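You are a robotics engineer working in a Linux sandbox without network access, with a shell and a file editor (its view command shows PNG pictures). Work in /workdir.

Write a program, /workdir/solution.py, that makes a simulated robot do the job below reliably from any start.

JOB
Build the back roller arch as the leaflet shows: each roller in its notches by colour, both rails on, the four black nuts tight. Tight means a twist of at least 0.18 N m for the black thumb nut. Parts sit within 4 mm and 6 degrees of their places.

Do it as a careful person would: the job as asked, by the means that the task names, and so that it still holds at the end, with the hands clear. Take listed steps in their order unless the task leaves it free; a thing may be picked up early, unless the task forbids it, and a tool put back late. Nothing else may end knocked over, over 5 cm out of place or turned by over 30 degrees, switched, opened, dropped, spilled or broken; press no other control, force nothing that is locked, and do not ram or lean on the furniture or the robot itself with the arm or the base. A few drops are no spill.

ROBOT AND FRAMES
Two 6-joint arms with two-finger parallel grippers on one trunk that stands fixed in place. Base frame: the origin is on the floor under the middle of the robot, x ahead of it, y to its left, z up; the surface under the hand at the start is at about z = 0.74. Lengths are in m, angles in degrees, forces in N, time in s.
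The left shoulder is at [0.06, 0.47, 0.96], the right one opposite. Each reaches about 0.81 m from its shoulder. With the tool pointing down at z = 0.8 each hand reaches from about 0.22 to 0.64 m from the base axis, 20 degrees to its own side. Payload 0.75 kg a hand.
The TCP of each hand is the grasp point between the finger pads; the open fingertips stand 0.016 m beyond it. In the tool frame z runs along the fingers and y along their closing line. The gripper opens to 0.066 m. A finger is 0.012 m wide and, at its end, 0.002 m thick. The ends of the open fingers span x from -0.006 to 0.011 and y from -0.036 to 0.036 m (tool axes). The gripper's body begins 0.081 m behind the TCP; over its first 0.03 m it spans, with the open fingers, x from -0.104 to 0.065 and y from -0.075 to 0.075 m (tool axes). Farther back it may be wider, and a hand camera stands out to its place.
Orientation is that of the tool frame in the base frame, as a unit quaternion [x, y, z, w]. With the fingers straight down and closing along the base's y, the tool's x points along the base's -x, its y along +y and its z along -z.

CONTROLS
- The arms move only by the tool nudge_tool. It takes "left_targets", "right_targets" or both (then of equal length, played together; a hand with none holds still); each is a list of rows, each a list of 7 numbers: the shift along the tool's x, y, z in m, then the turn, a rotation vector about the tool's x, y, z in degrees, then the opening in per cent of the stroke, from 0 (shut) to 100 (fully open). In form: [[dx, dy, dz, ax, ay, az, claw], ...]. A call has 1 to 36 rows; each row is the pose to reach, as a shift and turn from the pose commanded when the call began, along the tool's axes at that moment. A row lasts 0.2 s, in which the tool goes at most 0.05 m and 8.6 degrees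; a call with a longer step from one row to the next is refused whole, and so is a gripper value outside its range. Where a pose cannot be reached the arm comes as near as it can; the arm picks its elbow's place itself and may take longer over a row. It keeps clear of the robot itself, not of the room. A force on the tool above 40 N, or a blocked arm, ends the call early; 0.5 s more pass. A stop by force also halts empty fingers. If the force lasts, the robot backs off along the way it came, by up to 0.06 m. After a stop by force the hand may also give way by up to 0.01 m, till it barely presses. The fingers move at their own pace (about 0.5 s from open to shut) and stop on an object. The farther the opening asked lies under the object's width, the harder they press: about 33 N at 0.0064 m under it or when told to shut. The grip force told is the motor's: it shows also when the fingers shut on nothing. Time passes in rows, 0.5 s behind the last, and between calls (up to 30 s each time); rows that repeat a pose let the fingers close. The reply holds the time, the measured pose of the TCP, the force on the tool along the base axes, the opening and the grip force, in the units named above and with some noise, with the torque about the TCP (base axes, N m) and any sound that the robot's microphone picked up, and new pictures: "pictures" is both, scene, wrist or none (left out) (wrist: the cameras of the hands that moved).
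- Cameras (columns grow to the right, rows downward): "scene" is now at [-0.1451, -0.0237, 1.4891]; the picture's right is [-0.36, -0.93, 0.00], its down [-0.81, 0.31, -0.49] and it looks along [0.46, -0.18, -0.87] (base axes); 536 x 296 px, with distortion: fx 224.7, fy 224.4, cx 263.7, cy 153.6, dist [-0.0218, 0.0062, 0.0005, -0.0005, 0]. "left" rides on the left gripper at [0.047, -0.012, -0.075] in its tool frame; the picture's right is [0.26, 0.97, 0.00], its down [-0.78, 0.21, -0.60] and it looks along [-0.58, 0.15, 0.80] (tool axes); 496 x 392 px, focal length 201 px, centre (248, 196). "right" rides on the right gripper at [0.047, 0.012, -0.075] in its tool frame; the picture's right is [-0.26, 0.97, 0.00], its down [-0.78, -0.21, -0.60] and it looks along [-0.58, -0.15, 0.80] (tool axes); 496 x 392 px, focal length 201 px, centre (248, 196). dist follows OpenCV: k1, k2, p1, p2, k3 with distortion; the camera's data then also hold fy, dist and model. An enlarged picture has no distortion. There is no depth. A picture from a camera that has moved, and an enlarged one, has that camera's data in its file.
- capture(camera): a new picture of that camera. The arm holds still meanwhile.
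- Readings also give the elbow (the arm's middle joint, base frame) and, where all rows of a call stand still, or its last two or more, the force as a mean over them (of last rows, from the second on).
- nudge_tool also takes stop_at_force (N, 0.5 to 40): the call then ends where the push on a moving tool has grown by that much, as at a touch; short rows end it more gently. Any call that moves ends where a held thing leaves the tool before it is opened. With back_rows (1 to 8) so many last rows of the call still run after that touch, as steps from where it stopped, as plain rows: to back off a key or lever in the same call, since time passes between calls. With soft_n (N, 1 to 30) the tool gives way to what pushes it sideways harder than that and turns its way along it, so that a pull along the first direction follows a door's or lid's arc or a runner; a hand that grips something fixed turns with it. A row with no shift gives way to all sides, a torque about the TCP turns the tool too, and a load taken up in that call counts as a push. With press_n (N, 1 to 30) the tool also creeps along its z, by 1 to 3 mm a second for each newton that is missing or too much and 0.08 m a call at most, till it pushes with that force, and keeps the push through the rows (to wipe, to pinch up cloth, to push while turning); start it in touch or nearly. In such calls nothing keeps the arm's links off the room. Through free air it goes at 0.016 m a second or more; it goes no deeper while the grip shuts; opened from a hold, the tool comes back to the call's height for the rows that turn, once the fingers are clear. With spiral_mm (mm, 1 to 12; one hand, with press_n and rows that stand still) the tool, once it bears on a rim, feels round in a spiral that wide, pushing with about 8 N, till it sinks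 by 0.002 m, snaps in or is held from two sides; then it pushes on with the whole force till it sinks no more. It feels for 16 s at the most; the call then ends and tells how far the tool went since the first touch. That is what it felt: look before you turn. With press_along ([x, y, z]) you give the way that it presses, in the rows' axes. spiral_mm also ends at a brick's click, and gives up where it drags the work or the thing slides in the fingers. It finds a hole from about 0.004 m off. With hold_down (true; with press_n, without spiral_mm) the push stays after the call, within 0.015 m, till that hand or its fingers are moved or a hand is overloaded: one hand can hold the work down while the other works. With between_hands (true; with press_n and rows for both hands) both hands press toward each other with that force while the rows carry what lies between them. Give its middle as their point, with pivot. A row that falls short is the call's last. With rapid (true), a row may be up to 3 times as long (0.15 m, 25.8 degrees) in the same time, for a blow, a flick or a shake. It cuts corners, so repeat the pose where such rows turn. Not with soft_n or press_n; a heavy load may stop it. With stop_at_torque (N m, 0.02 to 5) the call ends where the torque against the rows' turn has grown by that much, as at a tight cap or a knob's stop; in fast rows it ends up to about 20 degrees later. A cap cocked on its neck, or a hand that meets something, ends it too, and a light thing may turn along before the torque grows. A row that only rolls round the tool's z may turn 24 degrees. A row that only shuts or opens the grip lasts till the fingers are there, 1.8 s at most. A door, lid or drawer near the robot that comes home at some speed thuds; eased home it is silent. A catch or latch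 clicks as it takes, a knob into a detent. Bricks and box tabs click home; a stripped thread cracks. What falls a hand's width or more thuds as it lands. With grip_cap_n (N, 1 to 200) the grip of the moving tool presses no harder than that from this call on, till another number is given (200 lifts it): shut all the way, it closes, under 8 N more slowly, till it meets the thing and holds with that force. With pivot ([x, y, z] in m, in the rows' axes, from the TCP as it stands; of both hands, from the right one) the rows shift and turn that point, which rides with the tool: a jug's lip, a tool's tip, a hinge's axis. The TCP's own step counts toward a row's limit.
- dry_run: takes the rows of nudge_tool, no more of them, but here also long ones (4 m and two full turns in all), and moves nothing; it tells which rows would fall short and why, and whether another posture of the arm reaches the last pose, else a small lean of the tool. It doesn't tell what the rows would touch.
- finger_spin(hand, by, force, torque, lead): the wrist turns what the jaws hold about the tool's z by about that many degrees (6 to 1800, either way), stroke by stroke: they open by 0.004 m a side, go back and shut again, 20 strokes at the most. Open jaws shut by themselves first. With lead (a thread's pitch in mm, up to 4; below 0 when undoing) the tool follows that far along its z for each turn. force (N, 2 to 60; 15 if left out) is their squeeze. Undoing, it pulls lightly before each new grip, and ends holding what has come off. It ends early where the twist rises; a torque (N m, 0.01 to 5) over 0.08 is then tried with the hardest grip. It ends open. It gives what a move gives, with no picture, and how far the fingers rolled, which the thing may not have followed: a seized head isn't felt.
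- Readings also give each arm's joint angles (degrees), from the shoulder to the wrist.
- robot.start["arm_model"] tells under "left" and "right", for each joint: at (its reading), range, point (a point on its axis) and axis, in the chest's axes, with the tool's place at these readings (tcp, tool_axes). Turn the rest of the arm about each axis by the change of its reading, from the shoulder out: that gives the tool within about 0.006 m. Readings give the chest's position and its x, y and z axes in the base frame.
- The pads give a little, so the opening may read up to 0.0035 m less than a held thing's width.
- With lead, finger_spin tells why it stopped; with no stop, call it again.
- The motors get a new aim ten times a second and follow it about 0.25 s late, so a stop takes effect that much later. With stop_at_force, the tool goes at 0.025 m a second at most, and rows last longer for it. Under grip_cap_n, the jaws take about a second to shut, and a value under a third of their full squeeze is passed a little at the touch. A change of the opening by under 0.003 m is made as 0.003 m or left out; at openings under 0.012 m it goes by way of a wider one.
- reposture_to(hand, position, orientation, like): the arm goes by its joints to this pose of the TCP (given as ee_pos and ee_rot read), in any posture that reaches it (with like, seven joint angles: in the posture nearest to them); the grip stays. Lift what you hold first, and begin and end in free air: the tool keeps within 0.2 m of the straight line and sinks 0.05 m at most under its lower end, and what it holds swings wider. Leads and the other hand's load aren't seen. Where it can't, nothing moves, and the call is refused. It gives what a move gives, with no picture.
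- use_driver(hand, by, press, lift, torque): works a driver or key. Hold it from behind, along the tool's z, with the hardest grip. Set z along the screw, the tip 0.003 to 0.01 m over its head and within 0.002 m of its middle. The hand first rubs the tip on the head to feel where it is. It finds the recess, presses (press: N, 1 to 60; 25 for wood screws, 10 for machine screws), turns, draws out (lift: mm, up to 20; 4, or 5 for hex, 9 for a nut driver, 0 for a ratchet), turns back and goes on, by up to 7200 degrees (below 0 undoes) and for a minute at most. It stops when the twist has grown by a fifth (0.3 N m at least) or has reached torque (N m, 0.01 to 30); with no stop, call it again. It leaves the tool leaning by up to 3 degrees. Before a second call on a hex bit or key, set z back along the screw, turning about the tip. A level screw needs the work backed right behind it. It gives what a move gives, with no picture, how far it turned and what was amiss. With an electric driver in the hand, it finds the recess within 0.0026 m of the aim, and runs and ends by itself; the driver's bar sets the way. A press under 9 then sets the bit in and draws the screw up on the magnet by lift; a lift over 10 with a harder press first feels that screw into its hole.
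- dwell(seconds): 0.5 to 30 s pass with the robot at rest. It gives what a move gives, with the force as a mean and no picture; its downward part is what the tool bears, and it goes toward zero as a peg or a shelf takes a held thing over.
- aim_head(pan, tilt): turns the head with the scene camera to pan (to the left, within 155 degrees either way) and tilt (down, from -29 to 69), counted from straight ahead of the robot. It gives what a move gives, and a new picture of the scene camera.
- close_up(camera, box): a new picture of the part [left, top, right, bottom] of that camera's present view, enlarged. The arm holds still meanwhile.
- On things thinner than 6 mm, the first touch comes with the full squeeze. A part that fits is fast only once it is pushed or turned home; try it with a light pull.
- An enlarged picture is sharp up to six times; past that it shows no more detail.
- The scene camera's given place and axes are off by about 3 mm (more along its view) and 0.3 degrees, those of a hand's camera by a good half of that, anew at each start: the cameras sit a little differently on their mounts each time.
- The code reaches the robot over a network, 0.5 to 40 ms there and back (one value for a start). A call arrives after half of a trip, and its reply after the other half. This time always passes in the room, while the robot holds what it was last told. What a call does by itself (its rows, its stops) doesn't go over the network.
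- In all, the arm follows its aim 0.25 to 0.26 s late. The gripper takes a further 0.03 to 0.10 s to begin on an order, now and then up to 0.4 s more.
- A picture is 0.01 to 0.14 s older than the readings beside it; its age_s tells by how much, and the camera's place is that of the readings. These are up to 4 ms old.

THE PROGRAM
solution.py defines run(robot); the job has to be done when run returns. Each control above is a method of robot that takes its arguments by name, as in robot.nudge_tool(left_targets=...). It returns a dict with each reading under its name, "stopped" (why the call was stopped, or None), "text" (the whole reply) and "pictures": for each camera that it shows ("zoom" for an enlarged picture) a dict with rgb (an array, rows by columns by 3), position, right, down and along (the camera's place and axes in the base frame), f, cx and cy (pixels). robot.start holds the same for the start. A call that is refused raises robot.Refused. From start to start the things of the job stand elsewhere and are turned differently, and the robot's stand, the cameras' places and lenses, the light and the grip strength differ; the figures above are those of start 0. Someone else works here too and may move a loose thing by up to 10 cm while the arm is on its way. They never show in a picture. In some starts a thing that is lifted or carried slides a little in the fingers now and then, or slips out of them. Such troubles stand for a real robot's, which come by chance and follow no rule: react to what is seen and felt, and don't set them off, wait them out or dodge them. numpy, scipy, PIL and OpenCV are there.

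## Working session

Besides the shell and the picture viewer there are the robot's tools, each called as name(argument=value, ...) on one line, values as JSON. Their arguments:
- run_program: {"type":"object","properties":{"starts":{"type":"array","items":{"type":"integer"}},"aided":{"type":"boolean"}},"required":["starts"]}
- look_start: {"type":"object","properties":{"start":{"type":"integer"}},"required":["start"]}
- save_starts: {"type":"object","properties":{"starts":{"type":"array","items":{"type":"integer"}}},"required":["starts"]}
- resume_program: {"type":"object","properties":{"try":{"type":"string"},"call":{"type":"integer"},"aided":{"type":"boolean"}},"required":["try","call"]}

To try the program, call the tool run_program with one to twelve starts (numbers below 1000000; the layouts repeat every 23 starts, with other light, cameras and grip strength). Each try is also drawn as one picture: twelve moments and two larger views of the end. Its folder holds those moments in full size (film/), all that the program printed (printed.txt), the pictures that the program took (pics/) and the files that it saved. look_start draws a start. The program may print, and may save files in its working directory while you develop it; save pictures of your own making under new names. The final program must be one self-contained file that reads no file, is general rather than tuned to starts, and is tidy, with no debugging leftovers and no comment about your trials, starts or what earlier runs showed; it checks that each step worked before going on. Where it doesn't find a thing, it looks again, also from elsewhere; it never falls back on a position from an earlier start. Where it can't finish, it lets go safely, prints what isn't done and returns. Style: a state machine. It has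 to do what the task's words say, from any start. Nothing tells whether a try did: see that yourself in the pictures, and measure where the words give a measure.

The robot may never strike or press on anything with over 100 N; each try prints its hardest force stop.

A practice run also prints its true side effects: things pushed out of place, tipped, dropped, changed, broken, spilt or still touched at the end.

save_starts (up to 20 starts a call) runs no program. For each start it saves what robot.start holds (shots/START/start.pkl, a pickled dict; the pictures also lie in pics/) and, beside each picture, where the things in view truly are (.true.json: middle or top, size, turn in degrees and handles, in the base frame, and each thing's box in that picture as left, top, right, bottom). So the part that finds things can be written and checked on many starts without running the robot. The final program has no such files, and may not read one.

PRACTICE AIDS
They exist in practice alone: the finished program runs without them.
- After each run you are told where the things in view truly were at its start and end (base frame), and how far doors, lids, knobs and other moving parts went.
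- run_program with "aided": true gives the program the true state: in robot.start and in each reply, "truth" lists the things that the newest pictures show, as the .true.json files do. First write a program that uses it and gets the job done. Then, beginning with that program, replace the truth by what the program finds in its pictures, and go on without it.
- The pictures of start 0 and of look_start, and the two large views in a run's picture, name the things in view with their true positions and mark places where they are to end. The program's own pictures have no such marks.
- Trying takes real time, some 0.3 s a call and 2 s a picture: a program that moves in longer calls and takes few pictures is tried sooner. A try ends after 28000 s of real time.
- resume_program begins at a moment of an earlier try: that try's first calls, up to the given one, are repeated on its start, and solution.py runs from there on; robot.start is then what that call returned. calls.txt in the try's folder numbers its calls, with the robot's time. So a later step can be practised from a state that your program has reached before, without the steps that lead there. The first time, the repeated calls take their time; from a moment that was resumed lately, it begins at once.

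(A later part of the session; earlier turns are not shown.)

View /workdir/v/a.png

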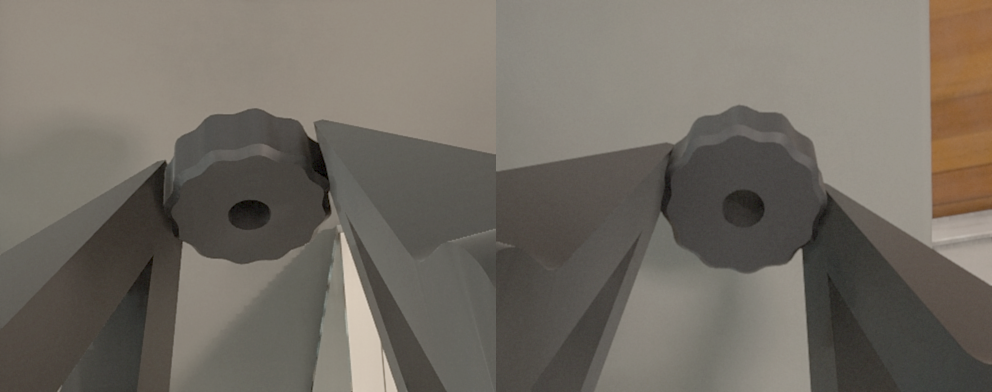

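```bash
cd /workdir/dev; wc -l *.py; cat mk.sh; cat p1_kin.py p2_shapes.py
```

```text
    34 an3.py
    19 an4.py
     8 an5.py
    19 an6.py
    21 an7.py
    14 an8.py
    12 an9.py
    70 base0.py
    27 col.py
    31 ctl.py
    79 devlog.py
    13 drops.py
    15 e1.py
   114 e10.py
    31 e2.py
    19 e3.py
    29 e4.py
    30 e5.py
    30 e6.py
    71 e7.py
    89 e8.py
   115 e9.py
    42 e_ctl.py
     5 e_rol.py
     9 ed.py
    10 fing.py
    17 fing2.py
    14 fit1.py
    32 fit2.py
    84 fit3.py
   147 geo0.py
    18 kin_test.py
    45 lg.py
   175 p1_kin.py
   215 p2_shapes.py
    91 p3_belief.py
   246 p4_vision.py
   205 p5_arm.py
   222 p6_bench.py
   519 p7_skills.py
    80 p8_job.py
    10 q.py
    19 t1.py
    40 t2.py
    50 t3.py
     7 vt.py
  3192 total
#!/bin/bash
cd /workdir/dev; cat p1_kin.py p2_shapes.py p3_belief.py p4_vision.py p5_arm.py p6_bench.py $(ls p7*.py p8*.py 2>/dev/null) devlog.py $1 > ../solution.py; python3 -c "import sys;sys.path.insert(0,'..');import solution"
"""Builds the back roller arch: six rollers by colour, two keeper rails, four thumb nuts.

Poses are 4x4 matrices in the base frame; lengths are in m and angles in rad.
"""
import itertools

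import cv2
import numpy as np
from scipy.spatial import ConvexHull
from scipy.spatial.transform import Rotation

DEG = np.pi / 180
MM = 1e-3
SIDES = {"left": 1.0, "right": -1.0}
TABLE_Z = 0.74


class Trouble(Exception):
    """A step did not work out."""


class Stopped(Trouble):
    """A move ended early."""


# ---------------------------------------------------------------- poses

def rot(vector):
    return cv2.Rodrigues(np.asarray(vector, float))[0]


def rotvec(matrix):
    return Rotation.from_matrix(matrix).as_rotvec()


def pose(position=(0, 0, 0), turn=(0, 0, 0)):
    """A pose from a position and a rotation vector or matrix."""
    out = np.eye(4)
    out[:3, 3] = position
    out[:3, :3] = turn if np.ndim(turn) == 2 else rot(turn)
    return out


def flat(x, y, yaw, z=TABLE_Z):
    return pose((x, y, z), (0, 0, yaw))


def inv(t):
    return pose(-t[:3, :3].T @ t[:3, 3], t[:3, :3].T)


def apply(t, points):
    return np.asarray(points) @ t[:3, :3].T + t[:3, 3]


def shifted(t, shift):
    """The pose moved along the base axes."""
    return pose(shift) @ t


def raised(t, height):
    return shifted(t, (0, 0, height))


def backed(tool, way):
    return tool @ pose((0, 0, -way))


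def turned(t, point, angle):
    """The pose turned about the upright through a point."""
    return pose(point, (0, 0, angle)) @ pose(np.negative(point)) @ t


def twist(t):
    """Shift and rotation vector of a pose, as six numbers."""
    return np.r_[t[:3, 3], rotvec(t[:3, :3])]


def untwist(six):
    return pose(six[:3], six[3:])


def adjoint(t):
    """Takes a small twist in the pose's own axes to the same twist in the base frame."""
    r = t[:3, :3]
    return np.block([[r, np.cross(t[:3, 3], r.T).T], [np.zeros((3, 3)), r]])


def blend(a, b, share):
    return a @ untwist(twist(inv(a) @ b) * share)


def yaw_of(t):
    return np.arctan2(t[1, 0], t[0, 0])


def wrap(angle, period=2 * np.pi):
    return (angle + period / 2) % period - period / 2


def unit(v):
    v = np.asarray(v, float)
    return v / (np.linalg.norm(v, axis=-1, keepdims=True) + 1e-12)


def apart(a, b):
    return np.linalg.norm(a[:3, 3] - b[:3, 3])


# ---------------------------------------------------------------- kinematics

ELBOW = np.array([0.05955, 0.0, 0.3])
UPPER_ARM, FOREARM, HAND = np.linalg.norm(ELBOW), 0.3, 0.1998
ELBOW_SET = np.arctan2(ELBOW[0], ELBOW[2])
JOINT_LOW = np.array([-170, -100, 24, -110, 12, -170]) * DEG
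JOINT_HIGH = np.array([170, 68.5, 165, 110, 118, 170]) * DEG
DOWN = np.diag([-1.0, 1.0, -1.0])


def shoulder(side):
    return np.array([0.06, 0.47 * SIDES[side], 0.96])


def chain(side, q):
    """The tool's pose and the six joints' axes and places at joint angles q."""
    s = -SIDES[side]
    swung = rot((0, 0, s * q[0]))
    upper = swung @ rot((0, q[1], 0))
    fore = upper @ rot((0, q[2], 0))
    rolled = fore @ rot((0, 0, s * q[3]))
    hand = rolled @ rot((0, q[4], 0)) @ rot((0, 0, s * q[5]))
    elbow = shoulder(side) + upper @ ELBOW
    wrist = elbow + FOREARM * fore[:, 2]
    axes = np.array([s * swung[:, 2], swung[:, 1], swung[:, 1], s * fore[:, 2], rolled[:, 1], s * hand[:, 2]])
    places = np.array([shoulder(side), shoulder(side), elbow, wrist, wrist, wrist])
    return pose(wrist + HAND * hand[:, 2], hand), axes, places


def forward(side, q):
    return chain(side, q)[0]


def inverse(side, tool):
    """Joint angles (elbow up) for a tool pose, or None if the arm is too short."""
    s = -SIDES[side]
    x, y, z = tool[:3, 3] - HAND * tool[:3, 2] - shoulder(side)
    cosine = (x * x + y * y + z * z - UPPER_ARM ** 2 - FOREARM ** 2) / (2 * UPPER_ARM * FOREARM)
    if abs(cosine) >= 1:
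        return None
    bend, turn = np.arccos(cosine), np.arctan2(y, x)
    lean = np.arctan2(np.hypot(x, y), z) - np.arctan2(FOREARM * np.sin(bend), UPPER_ARM + FOREARM * cosine)
    m = (rot((0, 0, turn)) @ rot((0, lean + bend, 0))).T @ tool[:3, :3]
    return np.array([s * turn, lean - ELBOW_SET, bend + ELBOW_SET, s * np.arctan2(m[1, 2], m[0, 2]),
                     np.arccos(np.clip(m[2, 2], -1, 1)), s * np.arctan2(m[2, 1], -m[2, 0])])


def levers(side, q):
    """For each joint, the levers of weights at the elbow, the wrist and the TCP."""
    tool, axes, places = chain(side, q)
    arms = np.array([places[2], places[3], tool[:3, 3]])[None] - places[:, None]
    out = (np.cross(arms, (0, 0, -1.0)) * axes[:, None]).sum(-1)
    out[3:, 0] = 0
    return out


def read_joints(side, reply):
    """The joint angles, made finer than their readings with the places of the elbow and the TCP."""
    q = np.delete(reply[side + "_joint angles"], 2) * DEG
    tool, axes, places = chain(side, q)
    told = Rotation.from_quat(reply[side + "_ee_rot"]).as_matrix()
    at_elbow = np.cross(axes, places[2] - places).T * [1, 1, 0, 0, 0, 0]
    slopes = np.vstack([np.cross(axes, tool[:3, 3] - places).T * 6, at_elbow * 6, axes.T * 0.7, np.eye(6)])
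    misses = np.r_[(reply[side + "_ee_pos"] - tool[:3, 3]) * 6, (reply[side + "_elbow"] - places[2]) * 6,
                   rotvec(told @ tool[:3, :3].T) * 0.7, np.zeros(6)]
    return q + np.linalg.lstsq(slopes, misses, rcond=None)[0]
# ---------------------------------------------------------------- shapes of the parts (drawn in mm)

def line(a, b, count):
    """Points along an edge, each followed by its tangent."""
    a, b = np.array(a, float), np.array(b, float)
    share = ((np.arange(count) + 0.5) / count * 0.8 + 0.1)[:, None]
    return np.hstack([a + share * (b - a), np.tile(unit(b - a), (count, 1))])


def ring(centre, axis, radius, count):
    first = unit(np.cross(axis, (0.6, 0.64, 0.48)))
    second = np.cross(unit(axis), first)
    angle = np.arange(count)[:, None] * 2 * np.pi / count
    return np.hstack([centre + radius * (np.cos(angle) * first + np.sin(angle) * second),
                      np.cos(angle) * second - np.sin(angle) * first])


def flanks(a, b, radius, eye, count):
    """The outline of a rod as seen from the eye."""
    a, b = np.array(a, float), np.array(b, float)
    along = unit(b - a)
    out = eye - a - along * ((eye - a) @ along)
    near = min(radius / (np.linalg.norm(out) + 1e-9), 0.99)
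    sides = [radius * (near * unit(out) + k * np.sqrt(1 - near ** 2) * np.cross(along, unit(out))) for k in (1, -1)]
    return np.vstack([line(a + side, b + side, count) for side in sides])


def horizon(centre, radius, eye, count):
    """The outline of a ball as seen from the eye."""
    out = eye - centre
    near = min(radius / np.linalg.norm(out), 0.99)
    return ring(centre + radius * near * unit(out), out, radius * np.sqrt(1 - near ** 2), count)


def fourfold(edges):
    return np.vstack([np.vstack(edges) * [u, v, 1, u, v, 1] for u in (1, -1) for v in (1, -1)])


def solid(points):
    """The convex body round these points, in m."""
    return ConvexHull(np.array(points, float) * MM)


def box(xs, ys, zs):
    return solid(list(itertools.product(xs, ys, zs)))


def rod(a, b, radius):
    return solid(np.vstack([ring(end, np.subtract(b, a), radius, 10)[:, :3] for end in (a, b)]))


def arc(u):
    """How far the arch stands above its flat ends."""
    rise, half = 41.5, 148.4
    radius = (half ** 2 + rise ** 2) / (2 * rise)
    return np.maximum(0, rise - radius + np.sqrt(radius ** 2 - np.square(u)))


def arc_edge(start, end, v, base, count):
    edge = line((start, v, 0), (end, v, 0), count)
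    edge[:, 2] = base + arc(edge[:, 0])
    edge[:, 5] = arc(edge[:, 0] + 0.5) - arc(edge[:, 0] - 0.5)
    return edge


class Shape:
    """Edges to fit, convex solids that hide things, and spots that do and don't show the part's colour."""
    REST_Z, WEIGHT = TABLE_Z, 0.0

    def __init__(self, solids, spots=(), halo=()):
        faces = [np.unique(np.round(body.equations, 6), axis=0) for body in solids]
        self.faces, self.firsts = np.vstack(faces), np.cumsum([0] + [len(some) for some in faces[:-1]])
        self.corners = np.vstack([body.points[body.vertices] for body in solids])
        self.spots, self.halo = np.array(spots) * MM, np.array(halo) * MM

    def hides(self, eye, points, grown):
        """Which of the points (own axes) lie behind or within the solids, grown by so much."""
        at_eye = self.faces @ np.r_[eye, 1] - grown
        change = (points - eye) @ self.faces[:, :3].T
        crossing = -at_eye / np.where(np.abs(change) < 1e-12, 1e-12, change)
        enters = np.maximum.reduceat(np.where(change < -1e-12, crossing, 0), self.firsts, axis=1)
        leaves = np.minimum.reduceat(np.where(change < -1e-12, 1, crossing), self.firsts, axis=1)
        return (np.maximum(enters, 0) < np.minimum(leaves, 1)).any(1)

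    def holds(self, points, grown=0.0):
        """Which of the points (own axes) lie within the solids, grown by so much."""
        heights = points @ self.faces[:, :3].T + self.faces[:, 3]
        return (np.maximum.reduceat(heights, self.firsts, axis=1) < grown).any(1)


class Frame(Shape):
    """x runs along the arch, y across it; the origin is on the table."""
    LENGTH, OUTER, INNER, FOOT, FLAT, BAR, BAR_TOP = 180.0, 64.0, 48.2, 2.8, 20.2, 150.0, 17.0
    NOTCHES, NOTCH_HALF = ((24.0, 49.7), (72.0, 41.1), (120.0, 23.7)), 4.8
    STUD, STUD_RADIUS, STUD_TOP = (165.1, 56.0), 2.9, 41.1

    def __init__(self):
        half, sides = self.NOTCH_HALF, (self.INNER, self.OUTER)
        cuts = [u + k * half for u, _ in self.NOTCHES for k in (-1, 1)]
        teeth = list(zip([0] + cuts[1::2], cuts[::2] + [148.4])) + [(148.4, self.LENGTH)]
        edges = [arc_edge(a, b, v, self.FLAT, int((b - a) / 6) + 1) for v in sides for a, b in teeth]
        for (u, floor), k in itertools.product(self.NOTCHES, (-half, half)):
            lip = self.FLAT + arc(u + k)
            edges += [line((u + k, v, floor), (u + k, v, lip - 1), 2) for v in sides]
            edges += [line((u + k, self.INNER, lip), (u + k, self.OUTER, lip), 3)]
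        edges += [line((u - half, v, floor), (u + half, v, floor), 2) for u, floor in self.NOTCHES for v in sides]
        end = self.LENGTH
        edges += [line((0, self.OUTER, self.FOOT), (end, self.OUTER, self.FOOT), 16),
                  line((0, self.INNER, self.FOOT), (self.BAR, self.INNER, self.FOOT), 12),
                  line((end, self.INNER, self.FLAT), (end, self.OUTER, self.FLAT), 4),
                  line((end, self.OUTER, self.FOOT), (end, self.OUTER, self.FLAT), 4)]
        edges += [line((u, 0, z), (u, self.INNER, z), 7) for u in (self.BAR, end) for z in (self.FOOT, self.BAR_TOP)]
        edges += [ring((*self.STUD, self.STUD_TOP), (0, 0, 1), self.STUD_RADIUS, 10)]
        self.fixed = fourfold(edges)
        self.studs = [(u * self.STUD[0], v * self.STUD[1]) for u in (1, -1) for v in (1, -1)]
        solids = [rod((*stud, self.FLAT), (*stud, self.STUD_TOP - 0.5), 2.3) for stud in self.studs]
        for k in (1, -1):
            solids += [box((k * self.BAR, k * end), (-self.INNER, self.INNER), (self.FOOT, self.BAR_TOP))]
            for wall in np.outer((1, -1), sides):
                solids += [solid([(k * u, v, z) for u in (a - 1e-3, (a + b) / 2, b) for v in wall
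                                  for z in (self.FOOT, self.FLAT + arc(u))]) for a, b in teeth]
                solids += [box((k * (u - half), k * (u + half)), wall, (self.FOOT, floor))
                           for u, floor in self.NOTCHES]
        stations = (-170, -140, -96, -48, 0, 48, 96, 140, 170)
        spots = [(u, v, z) for u in stations for v in (-56, 56) for z in (9, 15 + arc(u))]
        spots += [(u, v, 10) for u in (-165, 165) for v in (-30, 0, 30)]
        halo = [(u, v, z) for u in stations[1::2] for v in (-76, 76) for z in (0, 26 + arc(u))]
        halo += [(u, v, 10) for u in (-192, 192) for v in (-45, -15, 15, 45)]
        super().__init__(solids, spots, halo)

    def edges(self, eye):
        return np.vstack([self.fixed] + [flanks((*stud, self.FLAT), (*stud, self.STUD_TOP - 1), self.STUD_RADIUS, eye, 6)
                                         for stud in self.studs])


class Roller(Shape):
    """y runs along the axle; the origin is in the waist."""
    BALL, BALL_AT, WAIST, AXLE, END = 21.8, 26.0, 10.0, 3.9, 62.0
    REST_Z, WEIGHT = TABLE_Z + 0.026, 0.4

    def __init__(self):
        slices = np.linspace(-1.25, 1.25, 6)
        ball = np.vstack([ring((0, self.BALL * np.sin(a), 0), (0, 1, 0), self.BALL * np.cos(a), 12)[:, :3]
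                          for a in slices])
        solids = [solid(ball + (0, k * self.BALL_AT, 0)) for k in (1, -1)]
        solids += [rod((0, -10, 0), (0, 10, 0), self.WAIST), rod((0, -61, 0), (0, 61, 0), 3.3)]
        spots = [(x, y, 0) for x in (-12, 0, 12) for y in (-36, -26, -16, 16, 26, 36)] + [(0, 0, 3)] * 4
        halo = [(x, y, 0) for x in (-28, 28) for y in (-40, -5, 5, 40)] + [(x, y, 0) for x in (-9, 9) for y in (-62, 62)]
        super().__init__(solids, spots, halo)

    def edges(self, eye):
        edges = [flanks((0, -6, 0), (0, 6, 0), self.WAIST, eye, 4)]
        for k in (1, -1):
            edges += [horizon(np.array([0, k * self.BALL_AT, 0]), self.BALL, eye, 40),
                      flanks((0, k * 47, 0), (0, k * (self.END - 1), 0), self.AXLE, eye, 6),
                      ring((0, k * self.END, 0), (0, 1, 0), 0.85 * self.AXLE, 8)]
        return np.vstack(edges)


class Rail(Shape):
    """x runs along the rail; the origin is in the plane of the flat ends' undersides."""
    LENGTH, HALF, THICK, HOLE, HOLE_RADIUS = 180.0, 8.0, 8.6, 165.1, 3.7
    WEIGHT = 0.3

    def __init__(self):
        end, half = self.LENGTH, self.HALF
        edges = [arc_edge(-18, end + 18, half, z, 36) for z in (0, self.THICK)]
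        edges += [line((end, 0, z), (end, half, z), 3) for z in (0, self.THICK)]
        edges += [line((end, half, 0), (end, half, self.THICK), 3)]
        self.fixed = np.vstack([fourfold(edges)] + [ring((k * self.HOLE, 0, self.THICK), (0, 0, 1), self.HOLE_RADIUS, 16)
                                                    for k in (1, -1)])
        joints = np.r_[-end, np.linspace(-148.4, 148.4, 13), end]
        solids = [solid([(u, v, arc(u) + z) for u in ends for v in (-half, half) for z in (0.3, self.THICK)])
                  for ends in zip(joints, joints[1:])]
        stations = np.linspace(-172, 172, 19)
        halo = [(u, v, 4 + arc(u)) for u in stations[::2] for v in (-17, 17)] + [(-190, 0, 4), (190, 0, 4)] * 2
        super().__init__(solids, [(u, v, 5 + arc(u)) for u in stations for v in (-3, 3)], halo)

    def edges(self, eye):
        return self.fixed


class Nut(Shape):
    """The origin is in the middle of the underside."""
    RADIUS, TOP, KNOB, BORE = 12.5, 14.0, 4.5, 3.2

    def __init__(self):
        spots = np.vstack([ring((0, 0, 9), (0, 0, 1), radius, 8)[:, :3] for radius in (4, 10)])
        halo = ring((0, 0, 8), (0, 0, 1), 24, 16)[:, :3]
        super().__init__([rod((0, 0, self.KNOB), (0, 0, self.TOP), self.RADIUS)], spots, halo)

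    def edges(self, eye):
        up = (0, 0, 1)
        return np.vstack([ring((0, 0, self.TOP), up, self.RADIUS, 36), ring((0, 0, self.KNOB), up, self.RADIUS, 36),
                          ring((0, 0, self.TOP), up, self.BORE, 20),
                          flanks((0, 0, self.KNOB), (0, 0, self.TOP), self.RADIUS, eye, 5)])


class Hand(Shape):
    """The fingers at some opening, in the tool's axes; with the gripper's body and wrist for other cameras."""

    def __init__(self, gap, whole=False):
        self.half = half = gap / MM / 2
        finger = np.array([(-2, 0, 17), (12, 0, 17), (-2, 3, 17), (12, 3, 17),
                           (-11, 0, -62), (30, 0, -62), (-11, 36, -62), (30, 36, -62)])
        solids = [solid((finger + (0, half, 0)) * (1, k, 1)) for k in (1, -1)]
        if whole:
            solids += [box((-105, 75), (-78, 78), (-150, -60)), box((-60, 60), (-60, 60), (-260, -150))]
        super().__init__(solids)


FRAME, ROLLER, RAIL, NUT = Frame(), Roller(), Rail(), Nut()
GRIPPER_BODY = Shape([box((-104, 65), (-75, 75), (-111, -81))])
```

```bash
cd /workdir/dev; cat p3_belief.py p4_vision.py
```

```text
# ---------------------------------------------------------------- what is known of the poses

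def spread(shift, turn, about=np.eye(4)):
    """The covariance of a pose, from deviations in mm and degrees (one value or three) in the axes of about."""
    root = adjoint(about) * np.r_[np.broadcast_to(shift, 3) * MM, np.broadcast_to(turn, 3) * DEG]
    return root @ root.T


class Belief:
    """One Kalman filter over the errors of the arms and cameras and the poses of the parts."""

    def __init__(self):
        self.cov = np.zeros((0, 0))
        self.members = []

    def add(self, member, doubt):
        first = len(self.cov)
        self.cov = np.pad(self.cov, (0, len(doubt)))
        self.cov[first:, first:] = doubt
        self.members.append(member)
        return slice(first, len(self.cov))

    def snapshot(self):
        return self.cov.copy(), [member.mean.copy() for member in self.members]

    def restore(self, snapshot):
        self.cov = snapshot[0].copy()
        for member, mean in zip(self.members, snapshot[1]):
            member.mean = mean.copy()

    def fade(self, slot, kept, doubt):
        """Keeps a share of what is known of a slot and adds fresh doubt."""
        self.cov[slot] *= kept
        self.cov[:, slot] *= kept
        self.cov[slot, slot] += doubt

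    def relative(self, a, b):
        """The pose of b as seen from a, and how it hangs on the state."""
        (pose_a, slopes_a), (pose_b, slopes_b) = a.state(), b.state()
        return inv(pose_a) @ pose_b, adjoint(inv(pose_b)) @ (slopes_b - slopes_a)

    def expect(self, a, b):
        mean, slopes = self.relative(a, b)
        return mean, slopes @ self.cov @ slopes.T

    def learn(self, a, b, mean, cov):
        """Takes in a better estimate of the pose of b as seen from a."""
        _, slopes = self.relative(a, b)
        before = slopes @ self.cov @ slopes.T
        gain = np.linalg.solve(before, slopes @ self.cov).T
        self.cov -= gain @ (before - cov) @ gain.T
        self.cov = (self.cov + self.cov.T) / 2
        for _ in range(3):
            step = gain @ twist(inv(self.relative(a, b)[0]) @ mean)
            for member in self.members:
                member.correct(step[member.slot])


class Body:
    """A pose in doubt that rides on a parent (None for the room)."""

    def __init__(self, belief, doubt, mean=np.eye(4), parent=None):
        self.belief, self.mean, self.parent = belief, mean, parent
        self.slot = belief.add(self, doubt)

    @property
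    def pose(self):
        return self.parent.pose @ self.mean if self.parent else self.mean

    def state(self):
        base, slopes = self.parent.state() if self.parent else (np.eye(4), np.zeros((6, len(self.belief.cov))))
        slopes[:, self.slot] = adjoint(base @ self.mean)
        return base @ self.mean, slopes

    def correct(self, step):
        self.mean = self.mean @ untwist(step)

    def put(self, place, doubt, parent=None):
        """Forgets what was known and takes this pose in the base frame instead."""
        self.parent, self.mean = parent, inv(parent.pose) @ place if parent else place
        self.belief.fade(self.slot, 0, doubt)

    def loosen(self, doubt):
        self.belief.fade(self.slot, 1, doubt)


def camera_pose(picture):
    axes = Rotation.from_matrix(np.c_[picture["right"], picture["down"], picture["along"]])
    return pose(picture["position"], axes.as_matrix())


# ---------------------------------------------------------------- pictures

RANDOM = np.random.default_rng(0)


def ramp(x, low, high):
    return np.clip((x - low) / (high - low), 0, 1)


# How well a pixel fits each colour, from its lightness, warmth and greenness (logarithms, against the table's).
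COLOURS = {
    "wood": lambda light, warm, green: ramp(warm, 0.2, 0.4) * ramp(green, -0.025, 0.01),
    "beige": lambda light, warm, green: ramp(warm, 0.15, 0.3) * ramp(green, -0.025, 0.01) * ramp(light, -0.3, 0.1),
    "brown": lambda light, warm, green: ramp(warm, 0.12, 0.3) * ramp(green, 0.005, -0.025),
    "teal": lambda light, warm, green: ramp(warm, -0.3, -0.55),
    "black": lambda light, warm, green: ramp(light, -0.15, -0.5) * ramp(np.abs(warm + 0.08), 0.32, 0.16),
}


class View:
    """A picture without distortion and the camera that took it."""

    def __init__(self, picture, camera, hand=None):
        self.camera, self.hand = camera, hand
        self.f, self.centre = picture["f"], np.array([picture["cx"], picture["cy"]])
        rgb = picture["rgb"].astype(np.float32)
        self.size = np.array(rgb.shape[1::-1])
        logs = np.log(cv2.GaussianBlur(rgb, (0, 0), 0.8) + 4)
        self.tones = logs @ np.float32([[1 / 3, 1, -0.5], [1 / 3, 0, 1], [1 / 3, -1, -0.5]])
        table = self.table_tone()
        self.tones -= table
        levels = 140 * np.log(cv2.GaussianBlur(rgb, (0, 0), 0.7) / float(np.exp(table[0])) + 0.4)
        grey = levels @ np.float32([0.3, 0.55, 0.15])
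        self.layers = np.dstack([grey, 1.4 * (levels[..., 0] - grey), 1.4 * (levels[..., 2] - grey)])

    def project(self, points):
        return points[..., :2] / np.maximum(points[..., 2:], 1e-3) * self.f + self.centre

    def rays(self, pixels):
        return np.c_[(pixels - self.centre) / self.f, np.ones(len(pixels))]

    def on_level(self, pixels, z):
        """Where these pixels' rays meet a level plane."""
        place = self.camera.pose
        rays = self.rays(pixels) @ place[:3, :3].T
        return place[:3, 3] + rays * ((z - place[2, 3]) / np.minimum(rays[:, 2], -1e-6))[:, None]

    def shows(self, points):
        """Which points (camera axes) fall within the picture and clear of the camera's own fingers."""
        pixels = self.project(points)
        shown = (points[:, 2] > 0.02) & (pixels > 3).all(1) & (pixels < self.size - 3).all(1)
        if self.hand:
            mount = self.camera.mean
            shown &= ~self.hand.hides(mount[:3, 3], apply(mount, points), 0.5 * MM)
        return shown

    def sample(self, image, pixels):
        at = np.clip(pixels, 0, self.size - 1).astype(int)
        return image[..., at[..., 1], at[..., 0]]

    def table_tone(self):
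        pixels = RANDOM.random((2500, 2)) * self.size
        hits = self.on_level(pixels, TABLE_Z)
        likely = (np.abs(hits[:, 0] - 0.55) < 0.22) & (np.abs(hits[:, 1]) < 0.5) & self.shows(self.rays(pixels))
        tones = self.sample(self.tones.transpose(2, 0, 1), pixels[likely] if likely.sum() > 50 else pixels).T
        tint = np.abs(tones[:, 1] - 0.12)
        grey = tones[tint <= max(0.12, np.percentile(tint, 30))]
        return np.median(grey[grey[:, 0] >= np.percentile(grey[:, 0], 30)], axis=0)

    def colour(self, name):
        return COLOURS[name](*self.tones.transpose(2, 0, 1))

    def edge_maps(self, colour):
        """For eight directions across an edge, how clear an edge lies near each pixel next to that colour."""
        near = cv2.dilate(self.colour(colour), np.ones((5, 5)))
        across, down = (cv2.Sobel(self.layers, -1, *order) / 8 for order in ((1, 0), (0, 1)))
        xx, xy, yy = (across ** 2).sum(-1), (across * down).sum(-1), (down ** 2).sum(-1)
        power = [np.sqrt(np.abs(xx * np.cos(a) ** 2 + xy * np.sin(2 * a) + yy * np.sin(a) ** 2))
                 for a in np.arange(8) * np.pi / 8]
        return np.array([cv2.GaussianBlur(np.tanh(np.maximum(power[k] - 1.5 * power[k - 4], 0) / 6) * near, (0, 0), 1.8)
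                         for k in range(8)])

    def nearest_edges(self, pixels, normals, sigma):
        """How far along each normal the likeliest edge lies, and how clear it is."""
        reach = int(2.5 * sigma.max()) + 2
        steps = np.arange(-reach, reach + 0.1, 0.5)
        at = pixels[:, None] + normals[:, None] * steps[:, None] - 0.5
        aside = (normals[:, ::-1] * (-1, 1))[:, None]
        profile = sum(cv2.remap(self.layers, np.float32(at + k * aside), None, cv2.INTER_LINEAR,
                                borderMode=cv2.BORDER_REPLICATE) for k in (-1, 0, 1)) / 3
        slope = np.linalg.norm(profile[:, 2:] - profile[:, :-2], axis=-1)
        before, here, after = slope[:, :-2], slope[:, 1:-1], slope[:, 2:]
        score = (here >= before) * (here > after) * np.tanh(here / 10) * np.exp(-0.5 * (steps[2:-2] / sigma[:, None]) ** 2)
        best = np.arange(len(score)), score.argmax(1)
        a, b, c = before[best], here[best], after[best]
        offsets = steps[2:-2][best[1]] + np.clip(0.25 * (a - c) / np.minimum(a - 2 * b + c, -1e-6), -0.5, 0.5)
        return offsets, ramp(b, 2, 9) * (score[best] > 0.02)


class Fit:
    """Fits a shape's edges to a picture, from a guess of its pose (camera axes) with a covariance."""

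    def __init__(self, view, shape, colour, guess, cov, covers):
        self.view, self.guess, self.prior = view, guess, np.linalg.inv(cov)
        self.shape, self.covers = shape, covers
        self.pose, self.cov, self.quality, self.count = guess, cov, 0.0, 0
        self.choose_edges(guess)
        pixels, normals, slopes, _, shown = self.project(guess)
        if shown.sum() < 12:
            return
        doubt = np.percentile(np.sqrt(np.einsum("nij,jk,nik->n", slopes[shown], cov, slopes[shown])), 80)
        starts = [guess]
        if doubt > 3:
            starts += self.likely_starts(colour, pixels[shown], normals[shown], slopes[shown] @ np.linalg.cholesky(cov))
        best = max((self.refine(start, min(doubt, 3.5), 5) for start in starts), key=lambda result: result[0])[1]
        self.choose_edges(best)
        _, self.pose, self.cov, self.quality, self.count = self.refine(best, 1.2, 3)
        self.tint = self.coloured(colour)

    def uncovered(self, eye, points):
        seen = np.ones(len(points), bool)
        for shape, from_own in self.covers:
            seen[seen] = ~shape.hides(apply(from_own, eye), apply(from_own, points[seen]), 0.6 * MM)
        return seen

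    def coloured(self, colour):
        """How well the part's colour shows where it should."""
        spots = apply(self.pose, self.shape.spots[self.uncovered(inv(self.pose)[:3, 3], self.shape.spots)])
        pixels = self.view.project(spots[self.view.shows(spots)])
        fits = COLOURS[colour](*self.view.sample(self.view.tones.transpose(2, 0, 1), pixels))
        return fits.mean() if len(fits) > 3 else 1.0

    def choose_edges(self, place):
        eye = inv(place)[:3, 3]
        edges = self.shape.edges(eye / MM)
        points = edges[:, :3] * MM
        seen = np.abs(self.view.project(apply(place, points)) - self.view.size / 2) < self.view.size / 2 + 25
        edges, points = edges[seen.all(1)], points[seen.all(1)]
        seen = ~self.shape.hides(eye, points, -0.45 * MM)
        seen[seen] = self.uncovered(eye, points[seen])
        self.points, self.tangents = points[seen], edges[seen, 3:]

    def project(self, place):
        """The edge points' pixels, normals, motions with the pose, and pixels to a m, and which are shown."""
        points = apply(place, self.points)
        scale = self.view.f / np.maximum(points[:, 2], 0.01)
        by_shift = (place[:2, :3] - points[:, :2, None] / np.maximum(points[:, 2:, None], 0.01) * place[2, :3])
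        by_shift *= scale[:, None, None]
        slopes = np.concatenate([by_shift, np.cross(self.points[:, None], by_shift)], axis=2)
        normals = unit(np.einsum("nij,nj->ni", by_shift, self.tangents))[:, ::-1] * (-1, 1)
        return self.view.project(points), normals, slopes, scale, self.view.shows(points)

    def likely_starts(self, colour, pixels, normals, slopes):
        """Tries many poses within the doubt against the picture's edges."""
        maps = self.view.edge_maps(colour)
        some = RANDOM.permutation(len(pixels))[:130]
        pixels, slopes = pixels[some], slopes[some].reshape(-1, 6)
        ways = np.round(np.arctan2(normals[some, 1], normals[some, 0]) / np.pi * 8).astype(int) % 8

        def score(trials):
            at = np.clip(pixels + (trials @ slopes.T).reshape(len(trials), -1, 2), 0, self.view.size - 1).astype(int)
            return maps[ways, at[..., 1], at[..., 0]].mean(1) * np.exp(-0.012 * (trials ** 2).sum(1))

        trials = RANDOM.normal(size=(4000, 6)) * 1.3
        trials = trials[np.argsort(-score(trials))[:60]]
        fine = np.linalg.cholesky(np.linalg.inv(slopes.T @ slopes / len(pixels) / 2.5 ** 2 + 4 * np.eye(6)))
        trials, scores = climb(trials, score, fine, 10)
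        kept = distinct(trials, scores, lambda a, b: np.sqrt(np.mean((slopes @ (a - b)) ** 2)) > 2.5, 3)
        return [self.guess @ untwist(np.linalg.cholesky(np.linalg.inv(self.prior)) @ trial) for trial in kept]

    def refine(self, place, doubt, rounds):
        for done in range(rounds):
            pixels, normals, slopes, scale, shown = self.project(place)
            if shown.sum() < 12:
                return 0.0, place, self.cov, 0.0, 0
            pixels, normals, slopes, scale = pixels[shown], normals[shown], slopes[shown], scale[shown]
            noise = np.hypot(0.45, 0.2 * MM * scale)
            sigma = np.hypot(1.6 * noise, doubt * 0.6 ** done)
            offsets, clear = self.view.nearest_edges(pixels, normals, sigma)
            slopes = np.einsum("ni,nij->nj", normals, slopes)
            strayed, step = twist(inv(self.guess) @ place), np.zeros(6)
            for inner in range(4):
                misses = offsets - slopes @ step
                weights = clear / (1 + (misses / sigma * (1 + 0.4 * inner)) ** 2) / noise ** 2 * min(1, 60 / len(clear))
                information = slopes.T @ (slopes * weights[:, None]) + self.prior
                step = np.linalg.solve(information, slopes.T @ (weights * offsets) - self.prior @ strayed)
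            place = place @ untwist(step)
        quality = np.mean(clear * np.exp(-0.5 * ((offsets - slopes @ step) / (1.6 * noise)) ** 2))
        merit = quality * np.exp(-0.008 * (strayed + step) @ self.prior @ (strayed + step))
        return merit, place, np.linalg.inv(information), quality, len(clear)


def climb(trials, score, steps, rounds):
    """Improves each trial by random steps that shrink."""
    scores = score(trials)
    for done in range(rounds):
        moved = trials + RANDOM.normal(size=(6,) + trials.shape) @ steps.T * 0.87 ** done
        pool = np.concatenate([trials[None], moved])
        marks = np.vstack([scores, score(moved.reshape(-1, trials.shape[1])).reshape(6, -1)])
        best = marks.argmax(0), np.arange(len(trials))
        trials, scores = pool[best], marks[best]
    return trials, scores


def distinct(trials, scores, differ, count):
    kept = []
    for trial in trials[np.argsort(-scores)]:
        if len(kept) < count and all(differ(trial, other) for other in kept):
            kept.append(trial)
    return kept


def hunt(view, shape, colour, count):
    """Poses on the table at which the picture has the colour in that shape, the likeliest first."""
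    fits = view.colour(colour)
    pixels = np.argwhere(fits > 0.6)[:, ::-1] + 0.5
    hits = view.on_level(pixels, shape.REST_Z + 0.01)
    pixels = pixels[(np.abs(hits[:, 0] - 0.55) < 0.3) & (np.abs(hits[:, 1]) < 0.6) & view.shows(view.rays(pixels))]
    if len(pixels) < 10:
        return []
    spots = shape.spots[RANDOM.integers(len(shape.spots), size=9000)]
    hits = view.on_level(pixels[RANDOM.integers(len(pixels), size=len(spots))], shape.REST_Z + spots[:, 2])
    yaws = RANDOM.random(len(spots)) * np.pi
    middles = hits[:, 0] + 1j * hits[:, 1] - (spots[:, 0] + 1j * spots[:, 1]) * np.exp(1j * yaws)
    to_camera, smooth = inv(view.camera.pose), cv2.GaussianBlur(fits, (0, 0), 1)

    def shown(points, trials):
        level = trials[:, :1] + 1j * trials[:, 1:2] + (points[:, 0] + 1j * points[:, 1]) * np.exp(1j * trials[:, 2:])
        placed = np.dstack([level.real, level.imag, np.broadcast_to(shape.REST_Z + points[:, 2], level.shape)])
        at = view.project(apply(to_camera, placed))
        return np.where(((at > 0) & (at < view.size)).all(-1), view.sample(smooth, at), 0.4).mean(1)

    def score(trials):
        return shown(shape.spots, trials) - 0.7 * shown(shape.halo, trials)

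    trials = np.c_[middles.real, middles.imag, yaws]
    size = np.linalg.norm(shape.spots[:, :2], axis=1).max()
    trials, scores = climb(trials[np.argsort(-score(trials))[:400]], score, np.diag([0.004, 0.004, 0.005 / size]), 12)
    round_shape = size < 0.02

    def differ(a, b):
        return np.hypot(*(a - b)[:2]) > 0.02 or not round_shape and abs(wrap(a[2] - b[2], np.pi)) > 25 * DEG

    return [flat(*trial, shape.REST_Z) for trial in distinct(trials[scores > 0.4], scores[scores > 0.4], differ, count)]
```

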